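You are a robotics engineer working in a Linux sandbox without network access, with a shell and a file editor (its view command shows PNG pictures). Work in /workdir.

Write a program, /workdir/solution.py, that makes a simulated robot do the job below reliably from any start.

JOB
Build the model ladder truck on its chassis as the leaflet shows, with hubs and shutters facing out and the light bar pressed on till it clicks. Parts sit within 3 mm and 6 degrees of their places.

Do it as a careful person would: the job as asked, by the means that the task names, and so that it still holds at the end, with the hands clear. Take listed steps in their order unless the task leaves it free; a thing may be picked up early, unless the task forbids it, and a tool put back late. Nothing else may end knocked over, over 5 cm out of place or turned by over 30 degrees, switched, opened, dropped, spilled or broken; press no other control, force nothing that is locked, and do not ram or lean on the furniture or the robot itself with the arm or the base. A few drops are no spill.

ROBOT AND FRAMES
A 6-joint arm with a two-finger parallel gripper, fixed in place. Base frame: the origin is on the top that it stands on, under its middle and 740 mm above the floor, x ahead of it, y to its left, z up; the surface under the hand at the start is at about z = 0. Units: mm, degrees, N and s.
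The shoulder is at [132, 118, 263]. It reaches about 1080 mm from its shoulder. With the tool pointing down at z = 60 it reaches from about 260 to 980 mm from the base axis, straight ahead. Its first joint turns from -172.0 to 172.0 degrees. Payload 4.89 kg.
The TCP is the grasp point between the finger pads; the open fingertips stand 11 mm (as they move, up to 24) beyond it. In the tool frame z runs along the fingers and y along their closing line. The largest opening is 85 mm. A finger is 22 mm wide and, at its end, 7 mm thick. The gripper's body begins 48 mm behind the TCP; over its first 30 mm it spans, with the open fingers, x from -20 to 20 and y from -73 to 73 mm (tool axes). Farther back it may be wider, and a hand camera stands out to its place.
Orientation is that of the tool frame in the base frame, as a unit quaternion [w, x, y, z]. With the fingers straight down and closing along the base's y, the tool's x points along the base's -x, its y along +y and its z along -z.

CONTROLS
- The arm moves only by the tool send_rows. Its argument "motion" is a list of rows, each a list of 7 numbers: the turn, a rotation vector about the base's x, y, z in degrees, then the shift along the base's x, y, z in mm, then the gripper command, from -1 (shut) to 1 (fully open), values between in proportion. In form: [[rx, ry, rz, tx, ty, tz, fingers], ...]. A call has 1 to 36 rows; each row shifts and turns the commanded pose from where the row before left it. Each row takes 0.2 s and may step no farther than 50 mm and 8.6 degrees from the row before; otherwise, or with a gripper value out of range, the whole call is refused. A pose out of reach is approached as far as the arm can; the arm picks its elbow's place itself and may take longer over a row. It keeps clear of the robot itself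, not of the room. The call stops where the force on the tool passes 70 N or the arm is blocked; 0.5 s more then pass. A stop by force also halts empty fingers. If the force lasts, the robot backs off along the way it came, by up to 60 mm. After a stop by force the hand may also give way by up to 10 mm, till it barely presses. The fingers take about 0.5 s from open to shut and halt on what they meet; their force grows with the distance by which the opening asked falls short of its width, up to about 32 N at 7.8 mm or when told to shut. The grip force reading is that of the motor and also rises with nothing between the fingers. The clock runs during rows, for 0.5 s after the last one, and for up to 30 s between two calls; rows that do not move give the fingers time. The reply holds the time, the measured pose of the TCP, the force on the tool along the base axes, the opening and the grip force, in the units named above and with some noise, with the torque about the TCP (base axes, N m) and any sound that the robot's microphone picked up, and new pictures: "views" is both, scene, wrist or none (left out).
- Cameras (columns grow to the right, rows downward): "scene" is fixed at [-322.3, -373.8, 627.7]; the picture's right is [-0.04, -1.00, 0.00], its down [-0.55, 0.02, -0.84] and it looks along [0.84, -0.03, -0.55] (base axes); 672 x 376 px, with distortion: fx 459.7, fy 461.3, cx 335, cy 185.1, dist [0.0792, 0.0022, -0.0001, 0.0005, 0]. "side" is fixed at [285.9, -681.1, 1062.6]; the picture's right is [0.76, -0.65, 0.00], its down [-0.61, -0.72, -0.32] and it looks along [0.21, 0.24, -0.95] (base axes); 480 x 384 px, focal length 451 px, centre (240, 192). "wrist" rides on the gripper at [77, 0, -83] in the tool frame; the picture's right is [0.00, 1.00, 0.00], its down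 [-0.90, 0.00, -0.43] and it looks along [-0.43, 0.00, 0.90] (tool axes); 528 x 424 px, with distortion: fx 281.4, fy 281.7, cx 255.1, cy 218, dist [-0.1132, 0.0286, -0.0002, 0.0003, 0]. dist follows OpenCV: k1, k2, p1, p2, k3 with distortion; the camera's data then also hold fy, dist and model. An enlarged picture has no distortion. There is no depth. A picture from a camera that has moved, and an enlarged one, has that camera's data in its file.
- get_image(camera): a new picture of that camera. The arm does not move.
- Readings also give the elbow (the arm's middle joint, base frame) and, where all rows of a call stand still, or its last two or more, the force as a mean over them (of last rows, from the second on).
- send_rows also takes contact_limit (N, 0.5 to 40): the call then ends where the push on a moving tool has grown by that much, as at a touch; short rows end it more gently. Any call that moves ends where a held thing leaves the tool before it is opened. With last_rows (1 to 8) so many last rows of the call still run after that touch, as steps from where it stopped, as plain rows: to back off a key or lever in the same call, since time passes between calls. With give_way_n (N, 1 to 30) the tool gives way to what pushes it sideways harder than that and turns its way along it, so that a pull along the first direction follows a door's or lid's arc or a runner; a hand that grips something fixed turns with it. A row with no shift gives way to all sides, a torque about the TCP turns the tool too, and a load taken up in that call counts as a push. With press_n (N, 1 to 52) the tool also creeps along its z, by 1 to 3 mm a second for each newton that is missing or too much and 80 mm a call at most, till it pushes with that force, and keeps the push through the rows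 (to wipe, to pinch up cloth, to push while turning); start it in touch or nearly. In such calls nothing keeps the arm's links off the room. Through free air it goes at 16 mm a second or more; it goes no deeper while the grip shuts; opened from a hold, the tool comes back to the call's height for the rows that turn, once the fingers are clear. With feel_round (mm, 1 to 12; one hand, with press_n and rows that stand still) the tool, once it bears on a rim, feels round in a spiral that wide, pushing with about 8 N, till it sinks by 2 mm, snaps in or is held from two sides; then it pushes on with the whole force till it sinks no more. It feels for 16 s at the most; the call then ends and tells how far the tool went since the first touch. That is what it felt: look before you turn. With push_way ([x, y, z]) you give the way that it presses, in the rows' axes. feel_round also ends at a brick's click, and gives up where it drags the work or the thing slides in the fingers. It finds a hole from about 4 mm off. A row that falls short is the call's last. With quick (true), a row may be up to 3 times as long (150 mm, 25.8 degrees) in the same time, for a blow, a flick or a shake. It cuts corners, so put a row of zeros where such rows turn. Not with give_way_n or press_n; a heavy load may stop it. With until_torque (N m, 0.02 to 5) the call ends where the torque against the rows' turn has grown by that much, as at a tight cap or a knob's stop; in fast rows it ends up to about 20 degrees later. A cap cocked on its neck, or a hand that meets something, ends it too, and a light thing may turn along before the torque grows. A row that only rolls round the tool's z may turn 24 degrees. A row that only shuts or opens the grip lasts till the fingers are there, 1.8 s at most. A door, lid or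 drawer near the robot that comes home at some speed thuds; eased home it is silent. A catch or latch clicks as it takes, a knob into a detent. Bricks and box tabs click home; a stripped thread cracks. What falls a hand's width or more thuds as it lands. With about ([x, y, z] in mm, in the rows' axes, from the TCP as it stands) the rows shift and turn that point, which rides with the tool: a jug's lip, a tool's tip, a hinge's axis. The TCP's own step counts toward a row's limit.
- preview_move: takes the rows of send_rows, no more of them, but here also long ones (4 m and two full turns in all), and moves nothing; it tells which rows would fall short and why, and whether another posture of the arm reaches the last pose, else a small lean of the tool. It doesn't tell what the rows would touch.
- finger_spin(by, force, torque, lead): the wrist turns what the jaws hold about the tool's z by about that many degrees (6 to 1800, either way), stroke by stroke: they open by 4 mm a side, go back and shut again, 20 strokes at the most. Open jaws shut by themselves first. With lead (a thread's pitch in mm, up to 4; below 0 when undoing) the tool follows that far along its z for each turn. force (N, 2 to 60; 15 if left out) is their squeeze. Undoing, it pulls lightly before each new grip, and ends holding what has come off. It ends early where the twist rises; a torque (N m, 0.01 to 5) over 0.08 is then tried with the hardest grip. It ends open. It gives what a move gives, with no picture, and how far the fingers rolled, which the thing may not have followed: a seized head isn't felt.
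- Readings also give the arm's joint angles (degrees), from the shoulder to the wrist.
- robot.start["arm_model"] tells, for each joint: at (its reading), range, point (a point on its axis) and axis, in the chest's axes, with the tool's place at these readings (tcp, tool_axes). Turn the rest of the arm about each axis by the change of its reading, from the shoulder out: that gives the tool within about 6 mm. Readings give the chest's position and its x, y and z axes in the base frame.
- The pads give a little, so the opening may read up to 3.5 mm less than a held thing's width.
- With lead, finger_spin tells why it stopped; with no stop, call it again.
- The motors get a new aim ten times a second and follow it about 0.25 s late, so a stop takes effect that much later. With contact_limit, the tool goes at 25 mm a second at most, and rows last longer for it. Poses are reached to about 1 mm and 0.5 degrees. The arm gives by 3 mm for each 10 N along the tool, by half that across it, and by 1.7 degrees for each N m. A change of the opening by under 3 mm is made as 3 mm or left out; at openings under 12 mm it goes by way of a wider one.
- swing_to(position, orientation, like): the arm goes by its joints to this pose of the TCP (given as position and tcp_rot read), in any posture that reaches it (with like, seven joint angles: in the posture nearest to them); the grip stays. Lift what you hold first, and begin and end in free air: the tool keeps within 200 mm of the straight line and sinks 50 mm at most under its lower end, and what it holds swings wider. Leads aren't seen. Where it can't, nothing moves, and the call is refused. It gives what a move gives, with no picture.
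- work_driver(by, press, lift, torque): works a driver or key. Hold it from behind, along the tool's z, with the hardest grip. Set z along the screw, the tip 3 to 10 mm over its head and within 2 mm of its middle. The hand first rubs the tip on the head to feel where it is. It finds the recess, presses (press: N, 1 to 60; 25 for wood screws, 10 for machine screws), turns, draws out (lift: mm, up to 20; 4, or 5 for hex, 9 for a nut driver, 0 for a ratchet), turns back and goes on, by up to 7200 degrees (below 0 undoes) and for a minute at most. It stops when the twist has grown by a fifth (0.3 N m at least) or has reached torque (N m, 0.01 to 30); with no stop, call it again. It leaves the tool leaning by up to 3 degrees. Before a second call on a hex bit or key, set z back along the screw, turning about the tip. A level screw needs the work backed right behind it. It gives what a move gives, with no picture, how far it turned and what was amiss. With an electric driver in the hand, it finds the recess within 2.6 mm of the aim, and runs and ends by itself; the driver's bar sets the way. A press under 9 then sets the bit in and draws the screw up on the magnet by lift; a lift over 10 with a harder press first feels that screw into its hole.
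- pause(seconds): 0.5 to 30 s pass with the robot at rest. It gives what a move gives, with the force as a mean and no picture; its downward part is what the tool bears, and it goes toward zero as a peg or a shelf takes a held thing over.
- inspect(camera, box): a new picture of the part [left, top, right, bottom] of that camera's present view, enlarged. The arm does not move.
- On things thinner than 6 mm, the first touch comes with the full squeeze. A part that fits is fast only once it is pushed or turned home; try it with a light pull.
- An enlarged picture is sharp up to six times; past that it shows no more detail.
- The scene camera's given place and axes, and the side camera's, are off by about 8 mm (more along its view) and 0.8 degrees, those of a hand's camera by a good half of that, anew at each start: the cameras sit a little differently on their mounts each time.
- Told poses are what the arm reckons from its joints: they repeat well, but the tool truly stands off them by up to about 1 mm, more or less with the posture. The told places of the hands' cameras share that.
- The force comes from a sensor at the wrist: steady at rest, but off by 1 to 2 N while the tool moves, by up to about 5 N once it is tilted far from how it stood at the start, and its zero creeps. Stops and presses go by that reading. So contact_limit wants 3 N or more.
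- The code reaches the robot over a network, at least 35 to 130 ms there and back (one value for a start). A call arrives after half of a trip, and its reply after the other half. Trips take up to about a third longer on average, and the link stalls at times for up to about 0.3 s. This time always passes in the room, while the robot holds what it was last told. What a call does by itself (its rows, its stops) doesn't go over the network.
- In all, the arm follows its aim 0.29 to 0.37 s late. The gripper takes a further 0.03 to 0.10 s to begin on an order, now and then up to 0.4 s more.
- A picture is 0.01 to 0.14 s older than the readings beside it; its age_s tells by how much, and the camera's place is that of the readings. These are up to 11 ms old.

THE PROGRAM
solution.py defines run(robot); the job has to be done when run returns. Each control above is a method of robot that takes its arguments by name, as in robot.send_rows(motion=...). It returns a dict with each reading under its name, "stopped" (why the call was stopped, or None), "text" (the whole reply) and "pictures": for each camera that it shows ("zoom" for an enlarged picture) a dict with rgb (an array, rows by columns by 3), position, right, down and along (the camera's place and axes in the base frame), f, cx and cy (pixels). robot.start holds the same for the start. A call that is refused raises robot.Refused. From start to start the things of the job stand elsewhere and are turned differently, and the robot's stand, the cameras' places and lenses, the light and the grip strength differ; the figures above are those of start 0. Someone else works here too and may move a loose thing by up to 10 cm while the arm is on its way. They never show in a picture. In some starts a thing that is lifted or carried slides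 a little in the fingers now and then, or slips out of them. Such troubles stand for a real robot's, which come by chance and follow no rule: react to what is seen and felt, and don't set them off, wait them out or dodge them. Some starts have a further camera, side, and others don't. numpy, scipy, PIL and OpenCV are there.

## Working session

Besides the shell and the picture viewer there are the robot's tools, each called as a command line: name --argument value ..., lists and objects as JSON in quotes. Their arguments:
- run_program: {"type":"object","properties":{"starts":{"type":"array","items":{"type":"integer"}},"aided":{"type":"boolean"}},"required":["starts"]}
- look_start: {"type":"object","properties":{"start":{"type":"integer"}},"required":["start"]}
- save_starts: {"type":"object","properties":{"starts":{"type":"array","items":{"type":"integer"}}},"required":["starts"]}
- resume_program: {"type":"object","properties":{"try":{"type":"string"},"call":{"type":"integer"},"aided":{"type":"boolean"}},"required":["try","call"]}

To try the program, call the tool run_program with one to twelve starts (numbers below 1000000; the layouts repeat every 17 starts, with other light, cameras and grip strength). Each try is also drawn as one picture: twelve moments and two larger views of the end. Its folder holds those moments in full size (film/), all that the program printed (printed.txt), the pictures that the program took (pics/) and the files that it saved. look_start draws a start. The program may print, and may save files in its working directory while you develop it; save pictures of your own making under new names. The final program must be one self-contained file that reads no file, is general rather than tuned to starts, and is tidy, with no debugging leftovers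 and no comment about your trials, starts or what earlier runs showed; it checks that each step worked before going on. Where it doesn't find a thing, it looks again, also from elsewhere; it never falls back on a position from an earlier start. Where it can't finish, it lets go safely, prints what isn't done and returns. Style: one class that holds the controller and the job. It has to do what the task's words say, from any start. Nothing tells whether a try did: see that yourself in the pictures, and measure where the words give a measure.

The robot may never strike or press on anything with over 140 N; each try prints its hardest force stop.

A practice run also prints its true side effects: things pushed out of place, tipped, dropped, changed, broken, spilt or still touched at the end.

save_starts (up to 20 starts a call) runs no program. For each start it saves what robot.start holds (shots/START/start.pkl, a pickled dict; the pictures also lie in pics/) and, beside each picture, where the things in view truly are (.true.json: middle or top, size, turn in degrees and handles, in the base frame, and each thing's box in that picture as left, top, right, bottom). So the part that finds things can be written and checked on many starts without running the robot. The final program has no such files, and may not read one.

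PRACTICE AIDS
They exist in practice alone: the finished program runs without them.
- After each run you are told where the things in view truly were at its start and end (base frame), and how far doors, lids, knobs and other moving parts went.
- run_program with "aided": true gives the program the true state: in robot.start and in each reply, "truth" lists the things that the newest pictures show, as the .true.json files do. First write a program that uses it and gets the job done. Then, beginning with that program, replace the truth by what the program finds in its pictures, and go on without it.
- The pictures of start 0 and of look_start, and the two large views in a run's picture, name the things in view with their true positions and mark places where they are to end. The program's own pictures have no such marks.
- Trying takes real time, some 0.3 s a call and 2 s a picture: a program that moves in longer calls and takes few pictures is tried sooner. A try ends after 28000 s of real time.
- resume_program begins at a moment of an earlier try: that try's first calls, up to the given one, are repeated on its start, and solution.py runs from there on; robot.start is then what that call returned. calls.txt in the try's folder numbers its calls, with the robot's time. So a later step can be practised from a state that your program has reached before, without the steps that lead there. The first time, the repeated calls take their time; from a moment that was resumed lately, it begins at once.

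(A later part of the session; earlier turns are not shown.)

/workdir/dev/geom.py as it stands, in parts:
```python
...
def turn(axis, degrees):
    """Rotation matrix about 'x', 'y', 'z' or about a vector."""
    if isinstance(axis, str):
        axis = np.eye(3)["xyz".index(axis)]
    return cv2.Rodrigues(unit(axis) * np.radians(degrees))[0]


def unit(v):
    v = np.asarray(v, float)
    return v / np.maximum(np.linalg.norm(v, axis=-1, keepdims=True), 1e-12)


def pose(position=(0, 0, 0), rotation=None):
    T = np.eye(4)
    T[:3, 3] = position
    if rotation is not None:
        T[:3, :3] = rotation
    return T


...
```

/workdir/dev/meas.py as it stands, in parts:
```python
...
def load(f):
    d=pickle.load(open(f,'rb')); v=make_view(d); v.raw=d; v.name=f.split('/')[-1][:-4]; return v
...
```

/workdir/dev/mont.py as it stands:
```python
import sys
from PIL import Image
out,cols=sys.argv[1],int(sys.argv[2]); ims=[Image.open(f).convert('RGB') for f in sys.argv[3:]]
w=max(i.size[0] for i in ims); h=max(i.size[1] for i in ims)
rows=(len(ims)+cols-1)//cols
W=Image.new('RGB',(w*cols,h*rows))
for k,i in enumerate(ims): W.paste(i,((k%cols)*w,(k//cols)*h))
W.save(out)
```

```bash
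cd /workdir/runs/007_start1; head -8 printed.txt | cut -c1-100; python3 ../../dev/mont.py ../../pics/m.png 3 g0.png g2.png g4.png f85.png f58.png f14.png
```

```text
[490.1, -580.1, 119.9] [-0.002, 0.381, 0.924, 0.0]
[490.1, -579.9, 120.0] [0.0, 0.381, 0.925, -0.001] 3.4
[490.1, -579.9, 120.1] [0.0, 0.381, 0.925, -0.001] 4.2
[490.1, -579.9, 120.1] [0.0, 0.381, 0.925, -0.001] 5.1
85 85.0 0.3 [490.3, -580.6, 20.1] [-0.6, -0.3, 1.7] stopped in row 29: the force on the tool changed
  back [490.1, -579.1, 44.3]
70 69.8 0.1 [489.9, -579.3, 25.3] [0.3, -0.4, 1.1] stopped in row 23: the force on the tool changed 
  back [489.8, -579.8, 44.4]
```

View /workdir/pics/m.png

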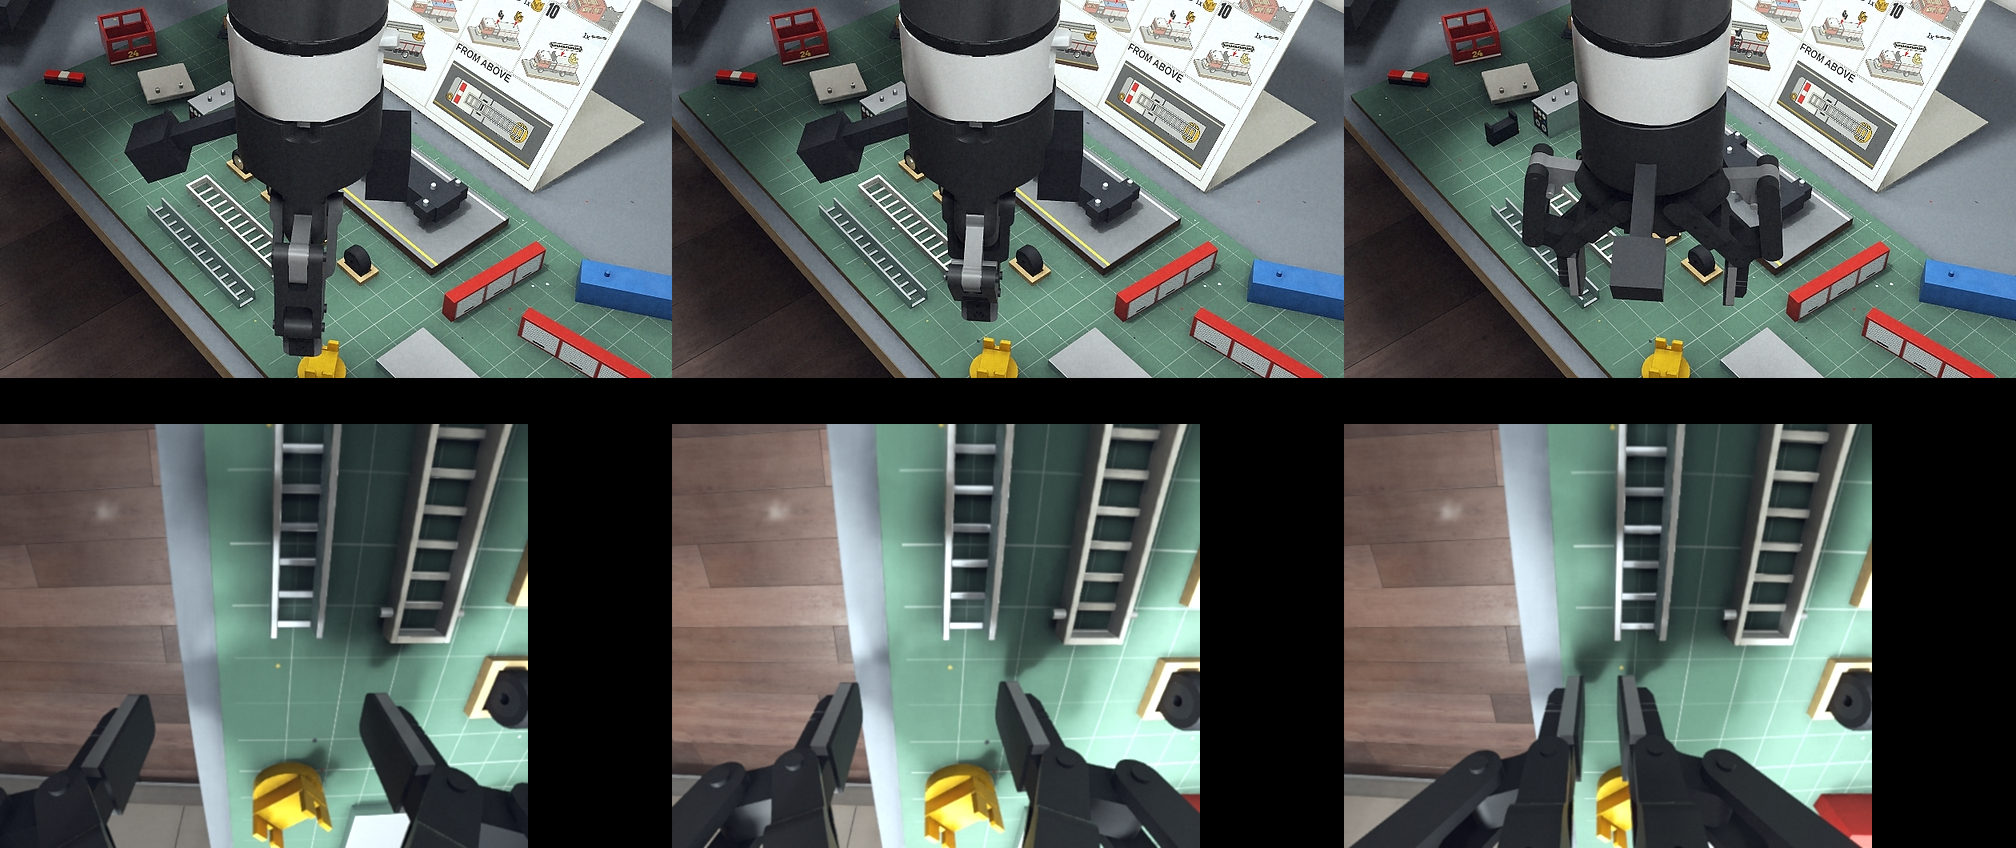

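```bash
cd /workdir
cat > dev/t.py <<'EOF'
import json,pickle
from geom import *
def ik(T):
    z=T[:3,2]; W=T[:3,3]-242*z
    r=np.hypot(*W[:2])
    j1=np.arctan2(W[1],W[0])-np.arcsin(165.3/r)
    er=np.array([np.cos(j1),np.sin(j1),0]); el=np.array([-np.sin(j1),np.cos(j1),0])
    a=unit(np.cross(z,el)); P=W-100*a
    d=np.hypot(P@er-51.2,P[2]-263)
    j7=np.degrees(np.arctan2(np.cross(-a,T[:3,0])@z,-a@T[:3,0]))
    return 817-d,j7
for i in range(17):
    T={}
    for c in ['side','scene','wrist']:
        for t in json.load(open(f'/workdir/shots/{i}/pics/000_{c}.true.json'))['things']: T[(t['name'],tuple(t['centre']))]=t
    out=[]
    for (n,c),t in T.items():
        n=n.split()[-1]
        if n not in('tank','locker','deck','pivot'): continue
        best=None
        for mis in (0,15,30,45,60):
          for pitch in (0,10,20,30,40,50,60):
            for m in {mis,-mis}:
             for sg in (1,-1):
              for flip in (0,180):
                for s in ([0,-25,25,-50,50] if n!='pivot' else [0]):
                  for q in ([0] if n!='pivot' else [0,90]):
                    R=turn('z',t['yaw']+m+q)@turn('y',sg*pitch)@turn('z',flip)@np.diag([-1.,1,-1])
                    p=np.array([c[0],c[1],22 if n!='deck' else 11+11*np.sin(np.radians(pitch))])+turn('z',t['yaw'])@[s,0,0]-R[:,2]*(18 if n!='deck' else 19)
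                    cam=p+R@[90,0,-90]
                    if cam[2]<55: continue
                    mg,j7=ik(pose(p,R))
                    if mg>6 and abs(j7)<172 and best is None: best=(mis,pitch,s,round(j7))
            if best: break
          if best: break
        if best is None or best[:3]!=(0,0,0): out.append(f"{n} r={np.hypot(*c[:2]):.0f} {best}")
    print(i,'; '.join(out))
EOF
cd dev; python3 t.py
```

```text
0 deck r=1010 (0, 0, 50, -153)
1 tank r=989 (0, 0, -25, -32); locker r=979 (0, 0, -25, -14)
2 tank r=1065 (30, 40, 0, 119)
3 tank r=977 (0, 0, -25, -1); locker r=1055 (30, 50, 0, 109); deck r=1056 (0, 20, 50, 122)
4 locker r=1001 (0, 0, -50, 2); deck r=986 (0, 0, -25, 15)
5 tank r=1057 (0, 20, 25, 133); locker r=1004 (0, 0, -50, -23); deck r=1032 (0, 10, 25, 134)
6 tank r=1098 (45, 40, 25, -163); locker r=1102 (0, 20, -50, -4); deck r=1015 (0, 0, -50, -11); pivot r=1000 (0, 10, 0, 117)
7 tank r=1094 (0, 20, -50, -2); locker r=1025 (0, 0, -50, -1); locker r=1098 (60, 40, 0, 143); deck r=1000 (15, 20, 0, 93)
8 
9 tank r=985 (0, 0, 25, 164); deck r=992 (0, 0, -25, 22)
10 tank r=979 (0, 0, -25, -3); locker r=1025 (0, 0, -50, -1); locker r=1019 (0, 0, -50, -4); deck r=1084 (0, 20, -50, 5)
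11 tank r=1090 (30, 40, 25, 132); locker r=1025 (0, 0, -50, -1); locker r=988 (15, 10, -50, 91); deck r=1058 (30, 30, 0, -148)
12 locker r=976 (0, 0, -25, -1); locker r=1077 (45, 40, 0, 129); deck r=983 (0, 0, -25, 33)
13 tank r=978 (0, 0, 25, 148)
14 tank r=1031 (0, 10, -50, 32)
15 deck r=978 (0, 0, -25, -14)
16 tank r=1049 (0, 20, 50, 118); locker r=976 (0, 0, -25, -1); pivot r=1025 (0, 20, 0, -148)
```

```bash
cd /workdir; ls; ls dev runs; cat dev/geom.py
```

```text
dev
pics
runs
shots
solution.py
start0
dev:
base.py
cal1.pkl
fit_bar.pkl
fit_bell.pkl
fit_bumper.pkl
fit_deck.pkl
fit_floor.pkl
fit_house.pkl
fit_locker.pkl
fit_lower.pkl
fit_pivot.pkl
fit_rest.pkl
fit_roof.pkl
fit_shell.pkl
fit_tank.pkl
fit_upper.pkl
fit_wheel.pkl
geom.py
m_ch.py
m_p.py
meas.py
mont.py
pmodels.py
rect.py
t.py

runs:
002_start1
003_start1
004_start1
005_start1
006_start1
007_start1
import itertools
from types import SimpleNamespace as Record

import cv2
import numpy as np
from scipy.spatial.transform import Rotation


# ---------------------------------------------------------------- poses

def turn(axis, degrees):
    """Rotation matrix about 'x', 'y', 'z' or about a vector."""
    if isinstance(axis, str):
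        axis = np.eye(3)["xyz".index(axis)]
    return cv2.Rodrigues(unit(axis) * np.radians(degrees))[0]


def unit(v):
    v = np.asarray(v, float)
    return v / np.maximum(np.linalg.norm(v, axis=-1, keepdims=True), 1e-12)


def pose(position=(0, 0, 0), rotation=None):
    T = np.eye(4)
    T[:3, 3] = position
    if rotation is not None:
        T[:3, :3] = rotation
    return T


def inverse(T):
    return pose(-T[:3, :3].T @ T[:3, 3], T[:3, :3].T)


def apply(T, points):
    return np.asarray(points, float) @ T[:3, :3].T + T[:3, 3]


def shifted(T, offset):
    return pose(T[:3, 3] + offset, T[:3, :3])


def rotation_vector(R):
    return Rotation.from_matrix(R).as_rotvec()


def nudged(T, step):
    """T turned about its own origin by step[:3] (radians) and shifted by step[3:]."""
    return pose(T[:3, 3] + step[3:], cv2.Rodrigues(np.array(step[:3], float))[0] @ T[:3, :3])


def difference(A, B):
    """The step that nudges B onto A."""
    return np.r_[rotation_vector(A[:3, :3] @ B[:3, :3].T), A[:3, 3] - B[:3, 3]]


def apart(A, B):
    """Distance (mm) and angle (degrees) between two poses."""
    step = difference(A, B)
    return np.linalg.norm(step[3:]), np.degrees(np.linalg.norm(step[:3]))


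def heading(v):
    return np.degrees(np.arctan2(v[1], v[0]))


def wrapped(degrees):
    return (degrees + 180.0) % 360.0 - 180.0


# ---------------------------------------------------------------- shapes

def solid(rings, colour, bevel=0.0, place=None):
    """A convex solid through stacked counter-clockwise polygons, with rounded edges."""
    rings = np.asarray(rings, float)
    if place is not None:
        rings = apply(place, rings)
    levels, n = rings.shape[:2]
    normals = [-unit(np.cross(rings[0, 1] - rings[0, 0], rings[0, 2] - rings[0, 1]))]
    normals.append(-normals[0])
    offsets = [normals[0] @ rings[0, 0], normals[1] @ rings[-1, 0]]
    edges = []
    for k, i in itertools.product(range(levels), range(n)):
        j = (i + 1) % n
        face = 2 + k * n + i
        edges.append((rings[k, i], rings[k, j], face - n if k else 0, face if k < levels - 1 else 1))
        if k < levels - 1:
            normals.append(unit(np.cross(rings[k, j] - rings[k, i], rings[k + 1, i] - rings[k, i])))
            offsets.append(normals[-1] @ rings[k, i])
            edges.append((rings[k, j], rings[k + 1, j], face, 2 + k * n + j))
    return Record(normals=np.array(normals), offsets=np.array(offsets), edges=edges,
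                  corners=rings.reshape(-1, 3), colour=colour, bevel=bevel)


def prism(outline, z, colour, bevel=0.0, place=None):
    return solid([[(x, y, h) for x, y in outline] for h in sorted(z)], colour, bevel, place)


def box(x, y, z, colour, bevel=0.0):
    """A box; a single number stands for the span from -n to n."""
    (x0, x1), (y0, y1), z = [sorted(s) if np.ndim(s) else (-s, s) for s in (x, y, z)]
    return prism([(x0, y0), (x1, y0), (x1, y1), (x0, y1)], z, colour, bevel)


def lathe(profile, colour, place=None, sides=20):
    """A turned solid from (radius, height) pairs."""
    a = (np.arange(sides) + 0.5) * 2 * np.pi / sides
    return solid([np.c_[r * np.cos(a), r * np.sin(a), np.full(sides, h)] for r, h in profile],
                 colour, 0.0, place)


def peg(x, y, z, colour, radius=2.5, height=6.0, chamfer=1.2, rotation=None):
    return lathe([(radius, 0), (radius, height - chamfer), (radius - chamfer, height)],
                 colour, pose((x, y, z), rotation), 16)


def shape(*solids):
    """Join solids into one model that can be projected and hit by rays."""
    first = np.cumsum([0] + [len(s.offsets) for s in solids])
    edges = [(a, b, fa + k, fb + k, s.bevel) for s, k in zip(solids, first) for a, b, fa, fb in s.edges]
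    start, end, left, right, bevel = (np.array(column) for column in zip(*edges))
    normals = np.vstack([s.normals for s in solids])
    corners = np.vstack([s.corners for s in solids])
    low, high = corners.min(0), corners.max(0)
    return Record(solids=solids, first=first, normals=normals, corners=corners,
                  offsets=np.concatenate([s.offsets for s in solids]),
                  colour=np.repeat([s.colour for s in solids], np.diff(first)),
                  start=start, end=end, left=left, right=right, bevel=bevel,
                  sharp=np.sum(normals[left] * normals[right], 1) < 0.88,
                  low=low, high=high, middle=(low + high) / 2, radius=np.linalg.norm(high - low) / 2,
                  centres=np.array([(s.corners.min(0) + s.corners.max(0)) / 2 for s in solids]),
                  radii=np.array([np.linalg.norm(np.ptp(s.corners, axis=0)) / 2 for s in solids]))


def cast(model, T, origin, rays):
    """Distance to the first hit (inf for none) and its face, for unit rays from one origin."""
    origin = (origin - T[:3, 3]) @ T[:3, :3]
    rays = rays @ T[:3, :3]
    distance, face = np.full(len(rays), np.inf), np.full(len(rays), -1)
    towards = model.centres - origin
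    near = np.sum(towards ** 2, 1) - (rays @ towards.T) ** 2 < model.radii ** 2
    for k in np.flatnonzero(near.any(0)):
        body, index = model.solids[k], np.flatnonzero(near[:, k])
        slope = rays[index] @ body.normals.T
        slope[np.abs(slope) < 1e-9] = 1e-9
        t = (body.offsets - body.normals @ origin) / slope
        entries = np.where(slope < 0, t, -np.inf)
        which = entries.argmax(1)
        entry = entries[np.arange(len(index)), which]
        hit = (entry < np.where(slope > 0, t, np.inf).min(1)) & (entry > 0) & (entry < distance[index])
        distance[index[hit]] = entry[hit]
        face[index[hit]] = which[hit] + model.first[k]
    return distance, face


def cast_all(bodies, origin, rays):
    """Distance to the first of several (model, pose) bodies along each ray."""
    distance = np.full(len(rays), np.inf)
    for model, T in bodies:
        towards = apply(T, model.middle) - origin
        near = towards @ towards - (rays @ towards) ** 2 < model.radius ** 2
        if near.any():
            distance[near] = np.minimum(distance[near], cast(model, T, origin, rays[near])[0])
    return distance


# ---------------------------------------------------------------- pictures

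def make_view(picture):
    """An undistorted picture with its camera; integer coordinates are pixel centres."""
    rgb, f = picture["rgb"], picture["f"]
    centre = np.array([picture["cx"], picture["cy"]]) - 0.5
    if "dist" in picture:
        lens = np.array([[f, 0, centre[0]], [0, picture.get("fy", f), centre[1]], [0, 0, 1]])
        ideal = np.array([[f, 0, centre[0]], [0, f, centre[1]], [0, 0, 1]])
        maps = cv2.initUndistortRectifyMap(lens, np.array(picture["dist"], float), None, ideal,
                                           rgb.shape[1::-1], cv2.CV_32FC1)
        rgb = cv2.remap(rgb, *maps, cv2.INTER_CUBIC, borderMode=cv2.BORDER_REPLICATE)
    u, _, v = np.linalg.svd(np.array([picture["right"], picture["down"], picture["along"]], float).T)
    camera = pose(picture["position"], u @ v)
    tone = cv2.GaussianBlur(np.sqrt(rgb.astype(np.float32) + 8) * 16, (0, 0), 0.8)
    return Record(rgb=rgb, tone=tone, f=f, centre=centre, size=np.array(rgb.shape[1::-1]),
                  told=camera, camera=camera, blockers=[])


def project(view, points):
    """Pixels and depths of points."""
    q = (np.asarray(points, float) - view.camera[:3, 3]) @ view.camera[:3, :3]
    return view.centre + view.f * q[..., :2] / np.maximum(q[..., 2:], 1e-6), q[..., 2]


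def sight(view, pixels):
    """Unit rays through pixels."""
    q = (np.asarray(pixels, float) - view.centre) / view.f
    return unit(np.concatenate([q, np.ones_like(q[..., :1])], -1)) @ view.camera[:3, :3].T


def inside(view, pixels, margin=0):
    return np.all((pixels >= margin) & (pixels <= view.size - 1 - margin), -1)


def sample(image, pixels):
    flat = np.asarray(pixels, np.float32).reshape(-1, 2)
    padded = np.resize(flat, (-(-len(flat) // 1024), 1024, 2))
    values = cv2.remap(image, padded, None, cv2.INTER_LINEAR, borderMode=cv2.BORDER_REPLICATE)
    return values.reshape(-1, *image.shape[2:])[:len(flat)].reshape(*np.shape(pixels)[:-1], *image.shape[2:])


# ---------------------------------------------------------------- fitting models to edges

def edge_points(model, origin, edge, share):
    """Where rounded edges show from the origin, in the model's frame."""
    along = model.end[edge] - model.start[edge]
    points = model.start[edge] + share[:, None] * along
    a, b = model.normals[model.left[edge]], model.normals[model.right[edge]]
    ray = unit(points - origin)
    crease = (np.sum(a * ray, 1) < 0) & (np.sum(b * ray, 1) < 0)
    outward = unit(np.cross(along, ray))
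    outward *= np.sign(np.sum(outward * (a + b), 1))[:, None]
    outward[crease] = unit(a + b)[crease]
    axis = (a + b) / (1 + np.sum(a * b, 1))[:, None]
    return points + model.bevel[edge, None] * (outward - axis), unit(along), crease


def visible_edges(view, model, T, spacing, others=()):
    """Points spread over the edges that the view shows of the model at T."""
    eye = view.camera[:3, 3]
    origin = (eye - T[:3, 3]) @ T[:3, :3]
    facing = model.normals @ origin > model.offsets
    a, b = facing[model.left], facing[model.right]
    edges = np.flatnonzero((a != b) | (a & model.sharp))
    ends = project(view, apply(T, np.stack([model.start[edges], model.end[edges]])))[0]
    run = np.r_[0, np.cumsum(np.minimum(np.linalg.norm(ends[1] - ends[0], axis=1), 4000))]
    stations = np.arange(spacing / 2, run[-1], spacing)
    slot = np.searchsorted(run, stations) - 1
    edge, share = edges[slot], (stations - run[slot]) / np.diff(run)[slot]
    local, along, crease = edge_points(model, origin, edge, share)
    points = apply(T, local)
    pixels, depth = project(view, points)
    keep = np.flatnonzero(inside(view, pixels, 4) & (depth > 20))
    points, pixels, depth = points[keep], pixels[keep], depth[keep]
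    tangent = unit(project(view, points + along[keep] @ T[:3, :3].T * 0.1)[0] - pixels)
    normal = np.c_[-tangent[:, 1], tangent[:, 0]]
    reach = np.linalg.norm(points - eye, axis=1)
    bevel = model.bevel[edge[keep]]
    aside = normal * ((0.12 + 0.45 * bevel) * view.f / depth)[:, None]
    distance, face = cast(model, T, eye, sight(view, np.vstack([pixels - aside, pixels + aside])))
    distance, face = distance.reshape(2, -1), face.reshape(2, -1)
    own = (face == model.left[edge[keep]]) | (face == model.right[edge[keep]])
    covered = (distance < reach - 1.5 - 2 * bevel) & ~own
    level = np.sum(model.normals[face[0]] * model.normals[face[1]], 1) > 0.88
    step = np.abs(np.minimum(distance[0], 1e6) - np.minimum(distance[1], 1e6)) > 2.0
    colour = np.where(face >= 0, model.colour[face], -1)
    shows = ~covered.any(0) & (face >= 0).any(0) & (~level | step | (colour[0] != colour[1]))
    shows &= own.any(0) | (np.abs(distance - reach) < 1.0).any(0)
    for offset in (-3, 3):
        rays = sight(view, pixels + offset * normal)
        shows &= cast_all(list(view.blockers) + list(others), eye, rays) > reach - 1.0
    keep = keep[shows]
    return Record(local=local[keep], normal=normal[shows], colour=colour[:, shows].T, face=face[:, shows].T,
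                  edge=edge[keep], share=share[keep], crease=crease[keep])


def edge_profiles(view, pixels, normal, reach):
    """Colour and contrast across edges, at steps of one pixel out to either side."""
    steps = np.arange(-reach - 2, reach + 3)
    tangent = np.c_[normal[:, 1], -normal[:, 0]]
    line = pixels[:, None] + steps[:, None] * normal[:, None]
    tone = sum(sample(view.tone, line + k * tangent[:, None]) for k in (-1.5, 0, 1.5)) / 3
    across = np.linalg.norm(tone[:, 2:] - tone[:, :-2], axis=2) / 2
    return tone, across


def find_edges(view, pixels, normal, reach, count=4):
    """The clearest edges along each normal: their offsets (pixels) and weights."""
    _, contrast = edge_profiles(view, pixels, normal, reach)
    before, middle, after = contrast[:, :-2], contrast[:, 1:-1], contrast[:, 2:]
    peaks = np.where((middle >= before) & (middle > after) & (middle > 1.5), middle, 0)
    best = np.argsort(-peaks, 1)[:, :count]
    before, middle, after, height = (np.take_along_axis(c, best, 1) for c in (before, middle, after, peaks))
    offset = best - reach + 0.5 * (after - before) / np.maximum(2 * middle - before - after, 1e-6) * (height > 0)
    return offset, height ** 2 / (height ** 2 + 6.0 ** 2) * (height / np.maximum(height[:, :1], 1e-6)) ** 0.5


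def match_edges(view, model, T, reach, spacing, others=()):
    """Pair the model's visible edges with candidates in the picture."""
    match = visible_edges(view, model, T, spacing, others)
    match.view = view
    if len(match.local):
        pixels = project(view, apply(T, match.local))[0]
        offset, match.weight = find_edges(view, pixels, match.normal, reach)
        match.found = np.sum(pixels * match.normal, 1)[:, None] + offset
    return match


def edge_errors(match, points, tolerance):
    """Error (pixels), weight and the error's gradient for each matched point."""
    view = match.view
    pixels, depth = project(view, points)
    error = match.found - np.sum(pixels * match.normal, 1)[:, None]
    weight = match.weight * np.exp(-0.5 * (error / tolerance) ** 2)
    total = weight.sum(1)
    error = np.sum(weight * error, 1) / np.maximum(total, 1e-12)
    lateral = np.sum((pixels - view.centre) * match.normal, 1)
    gradient = np.c_[view.f * match.normal, -lateral] / depth[:, None] @ view.camera[:3, :3].T
    return error, total / (total + 0.15), gradient
```

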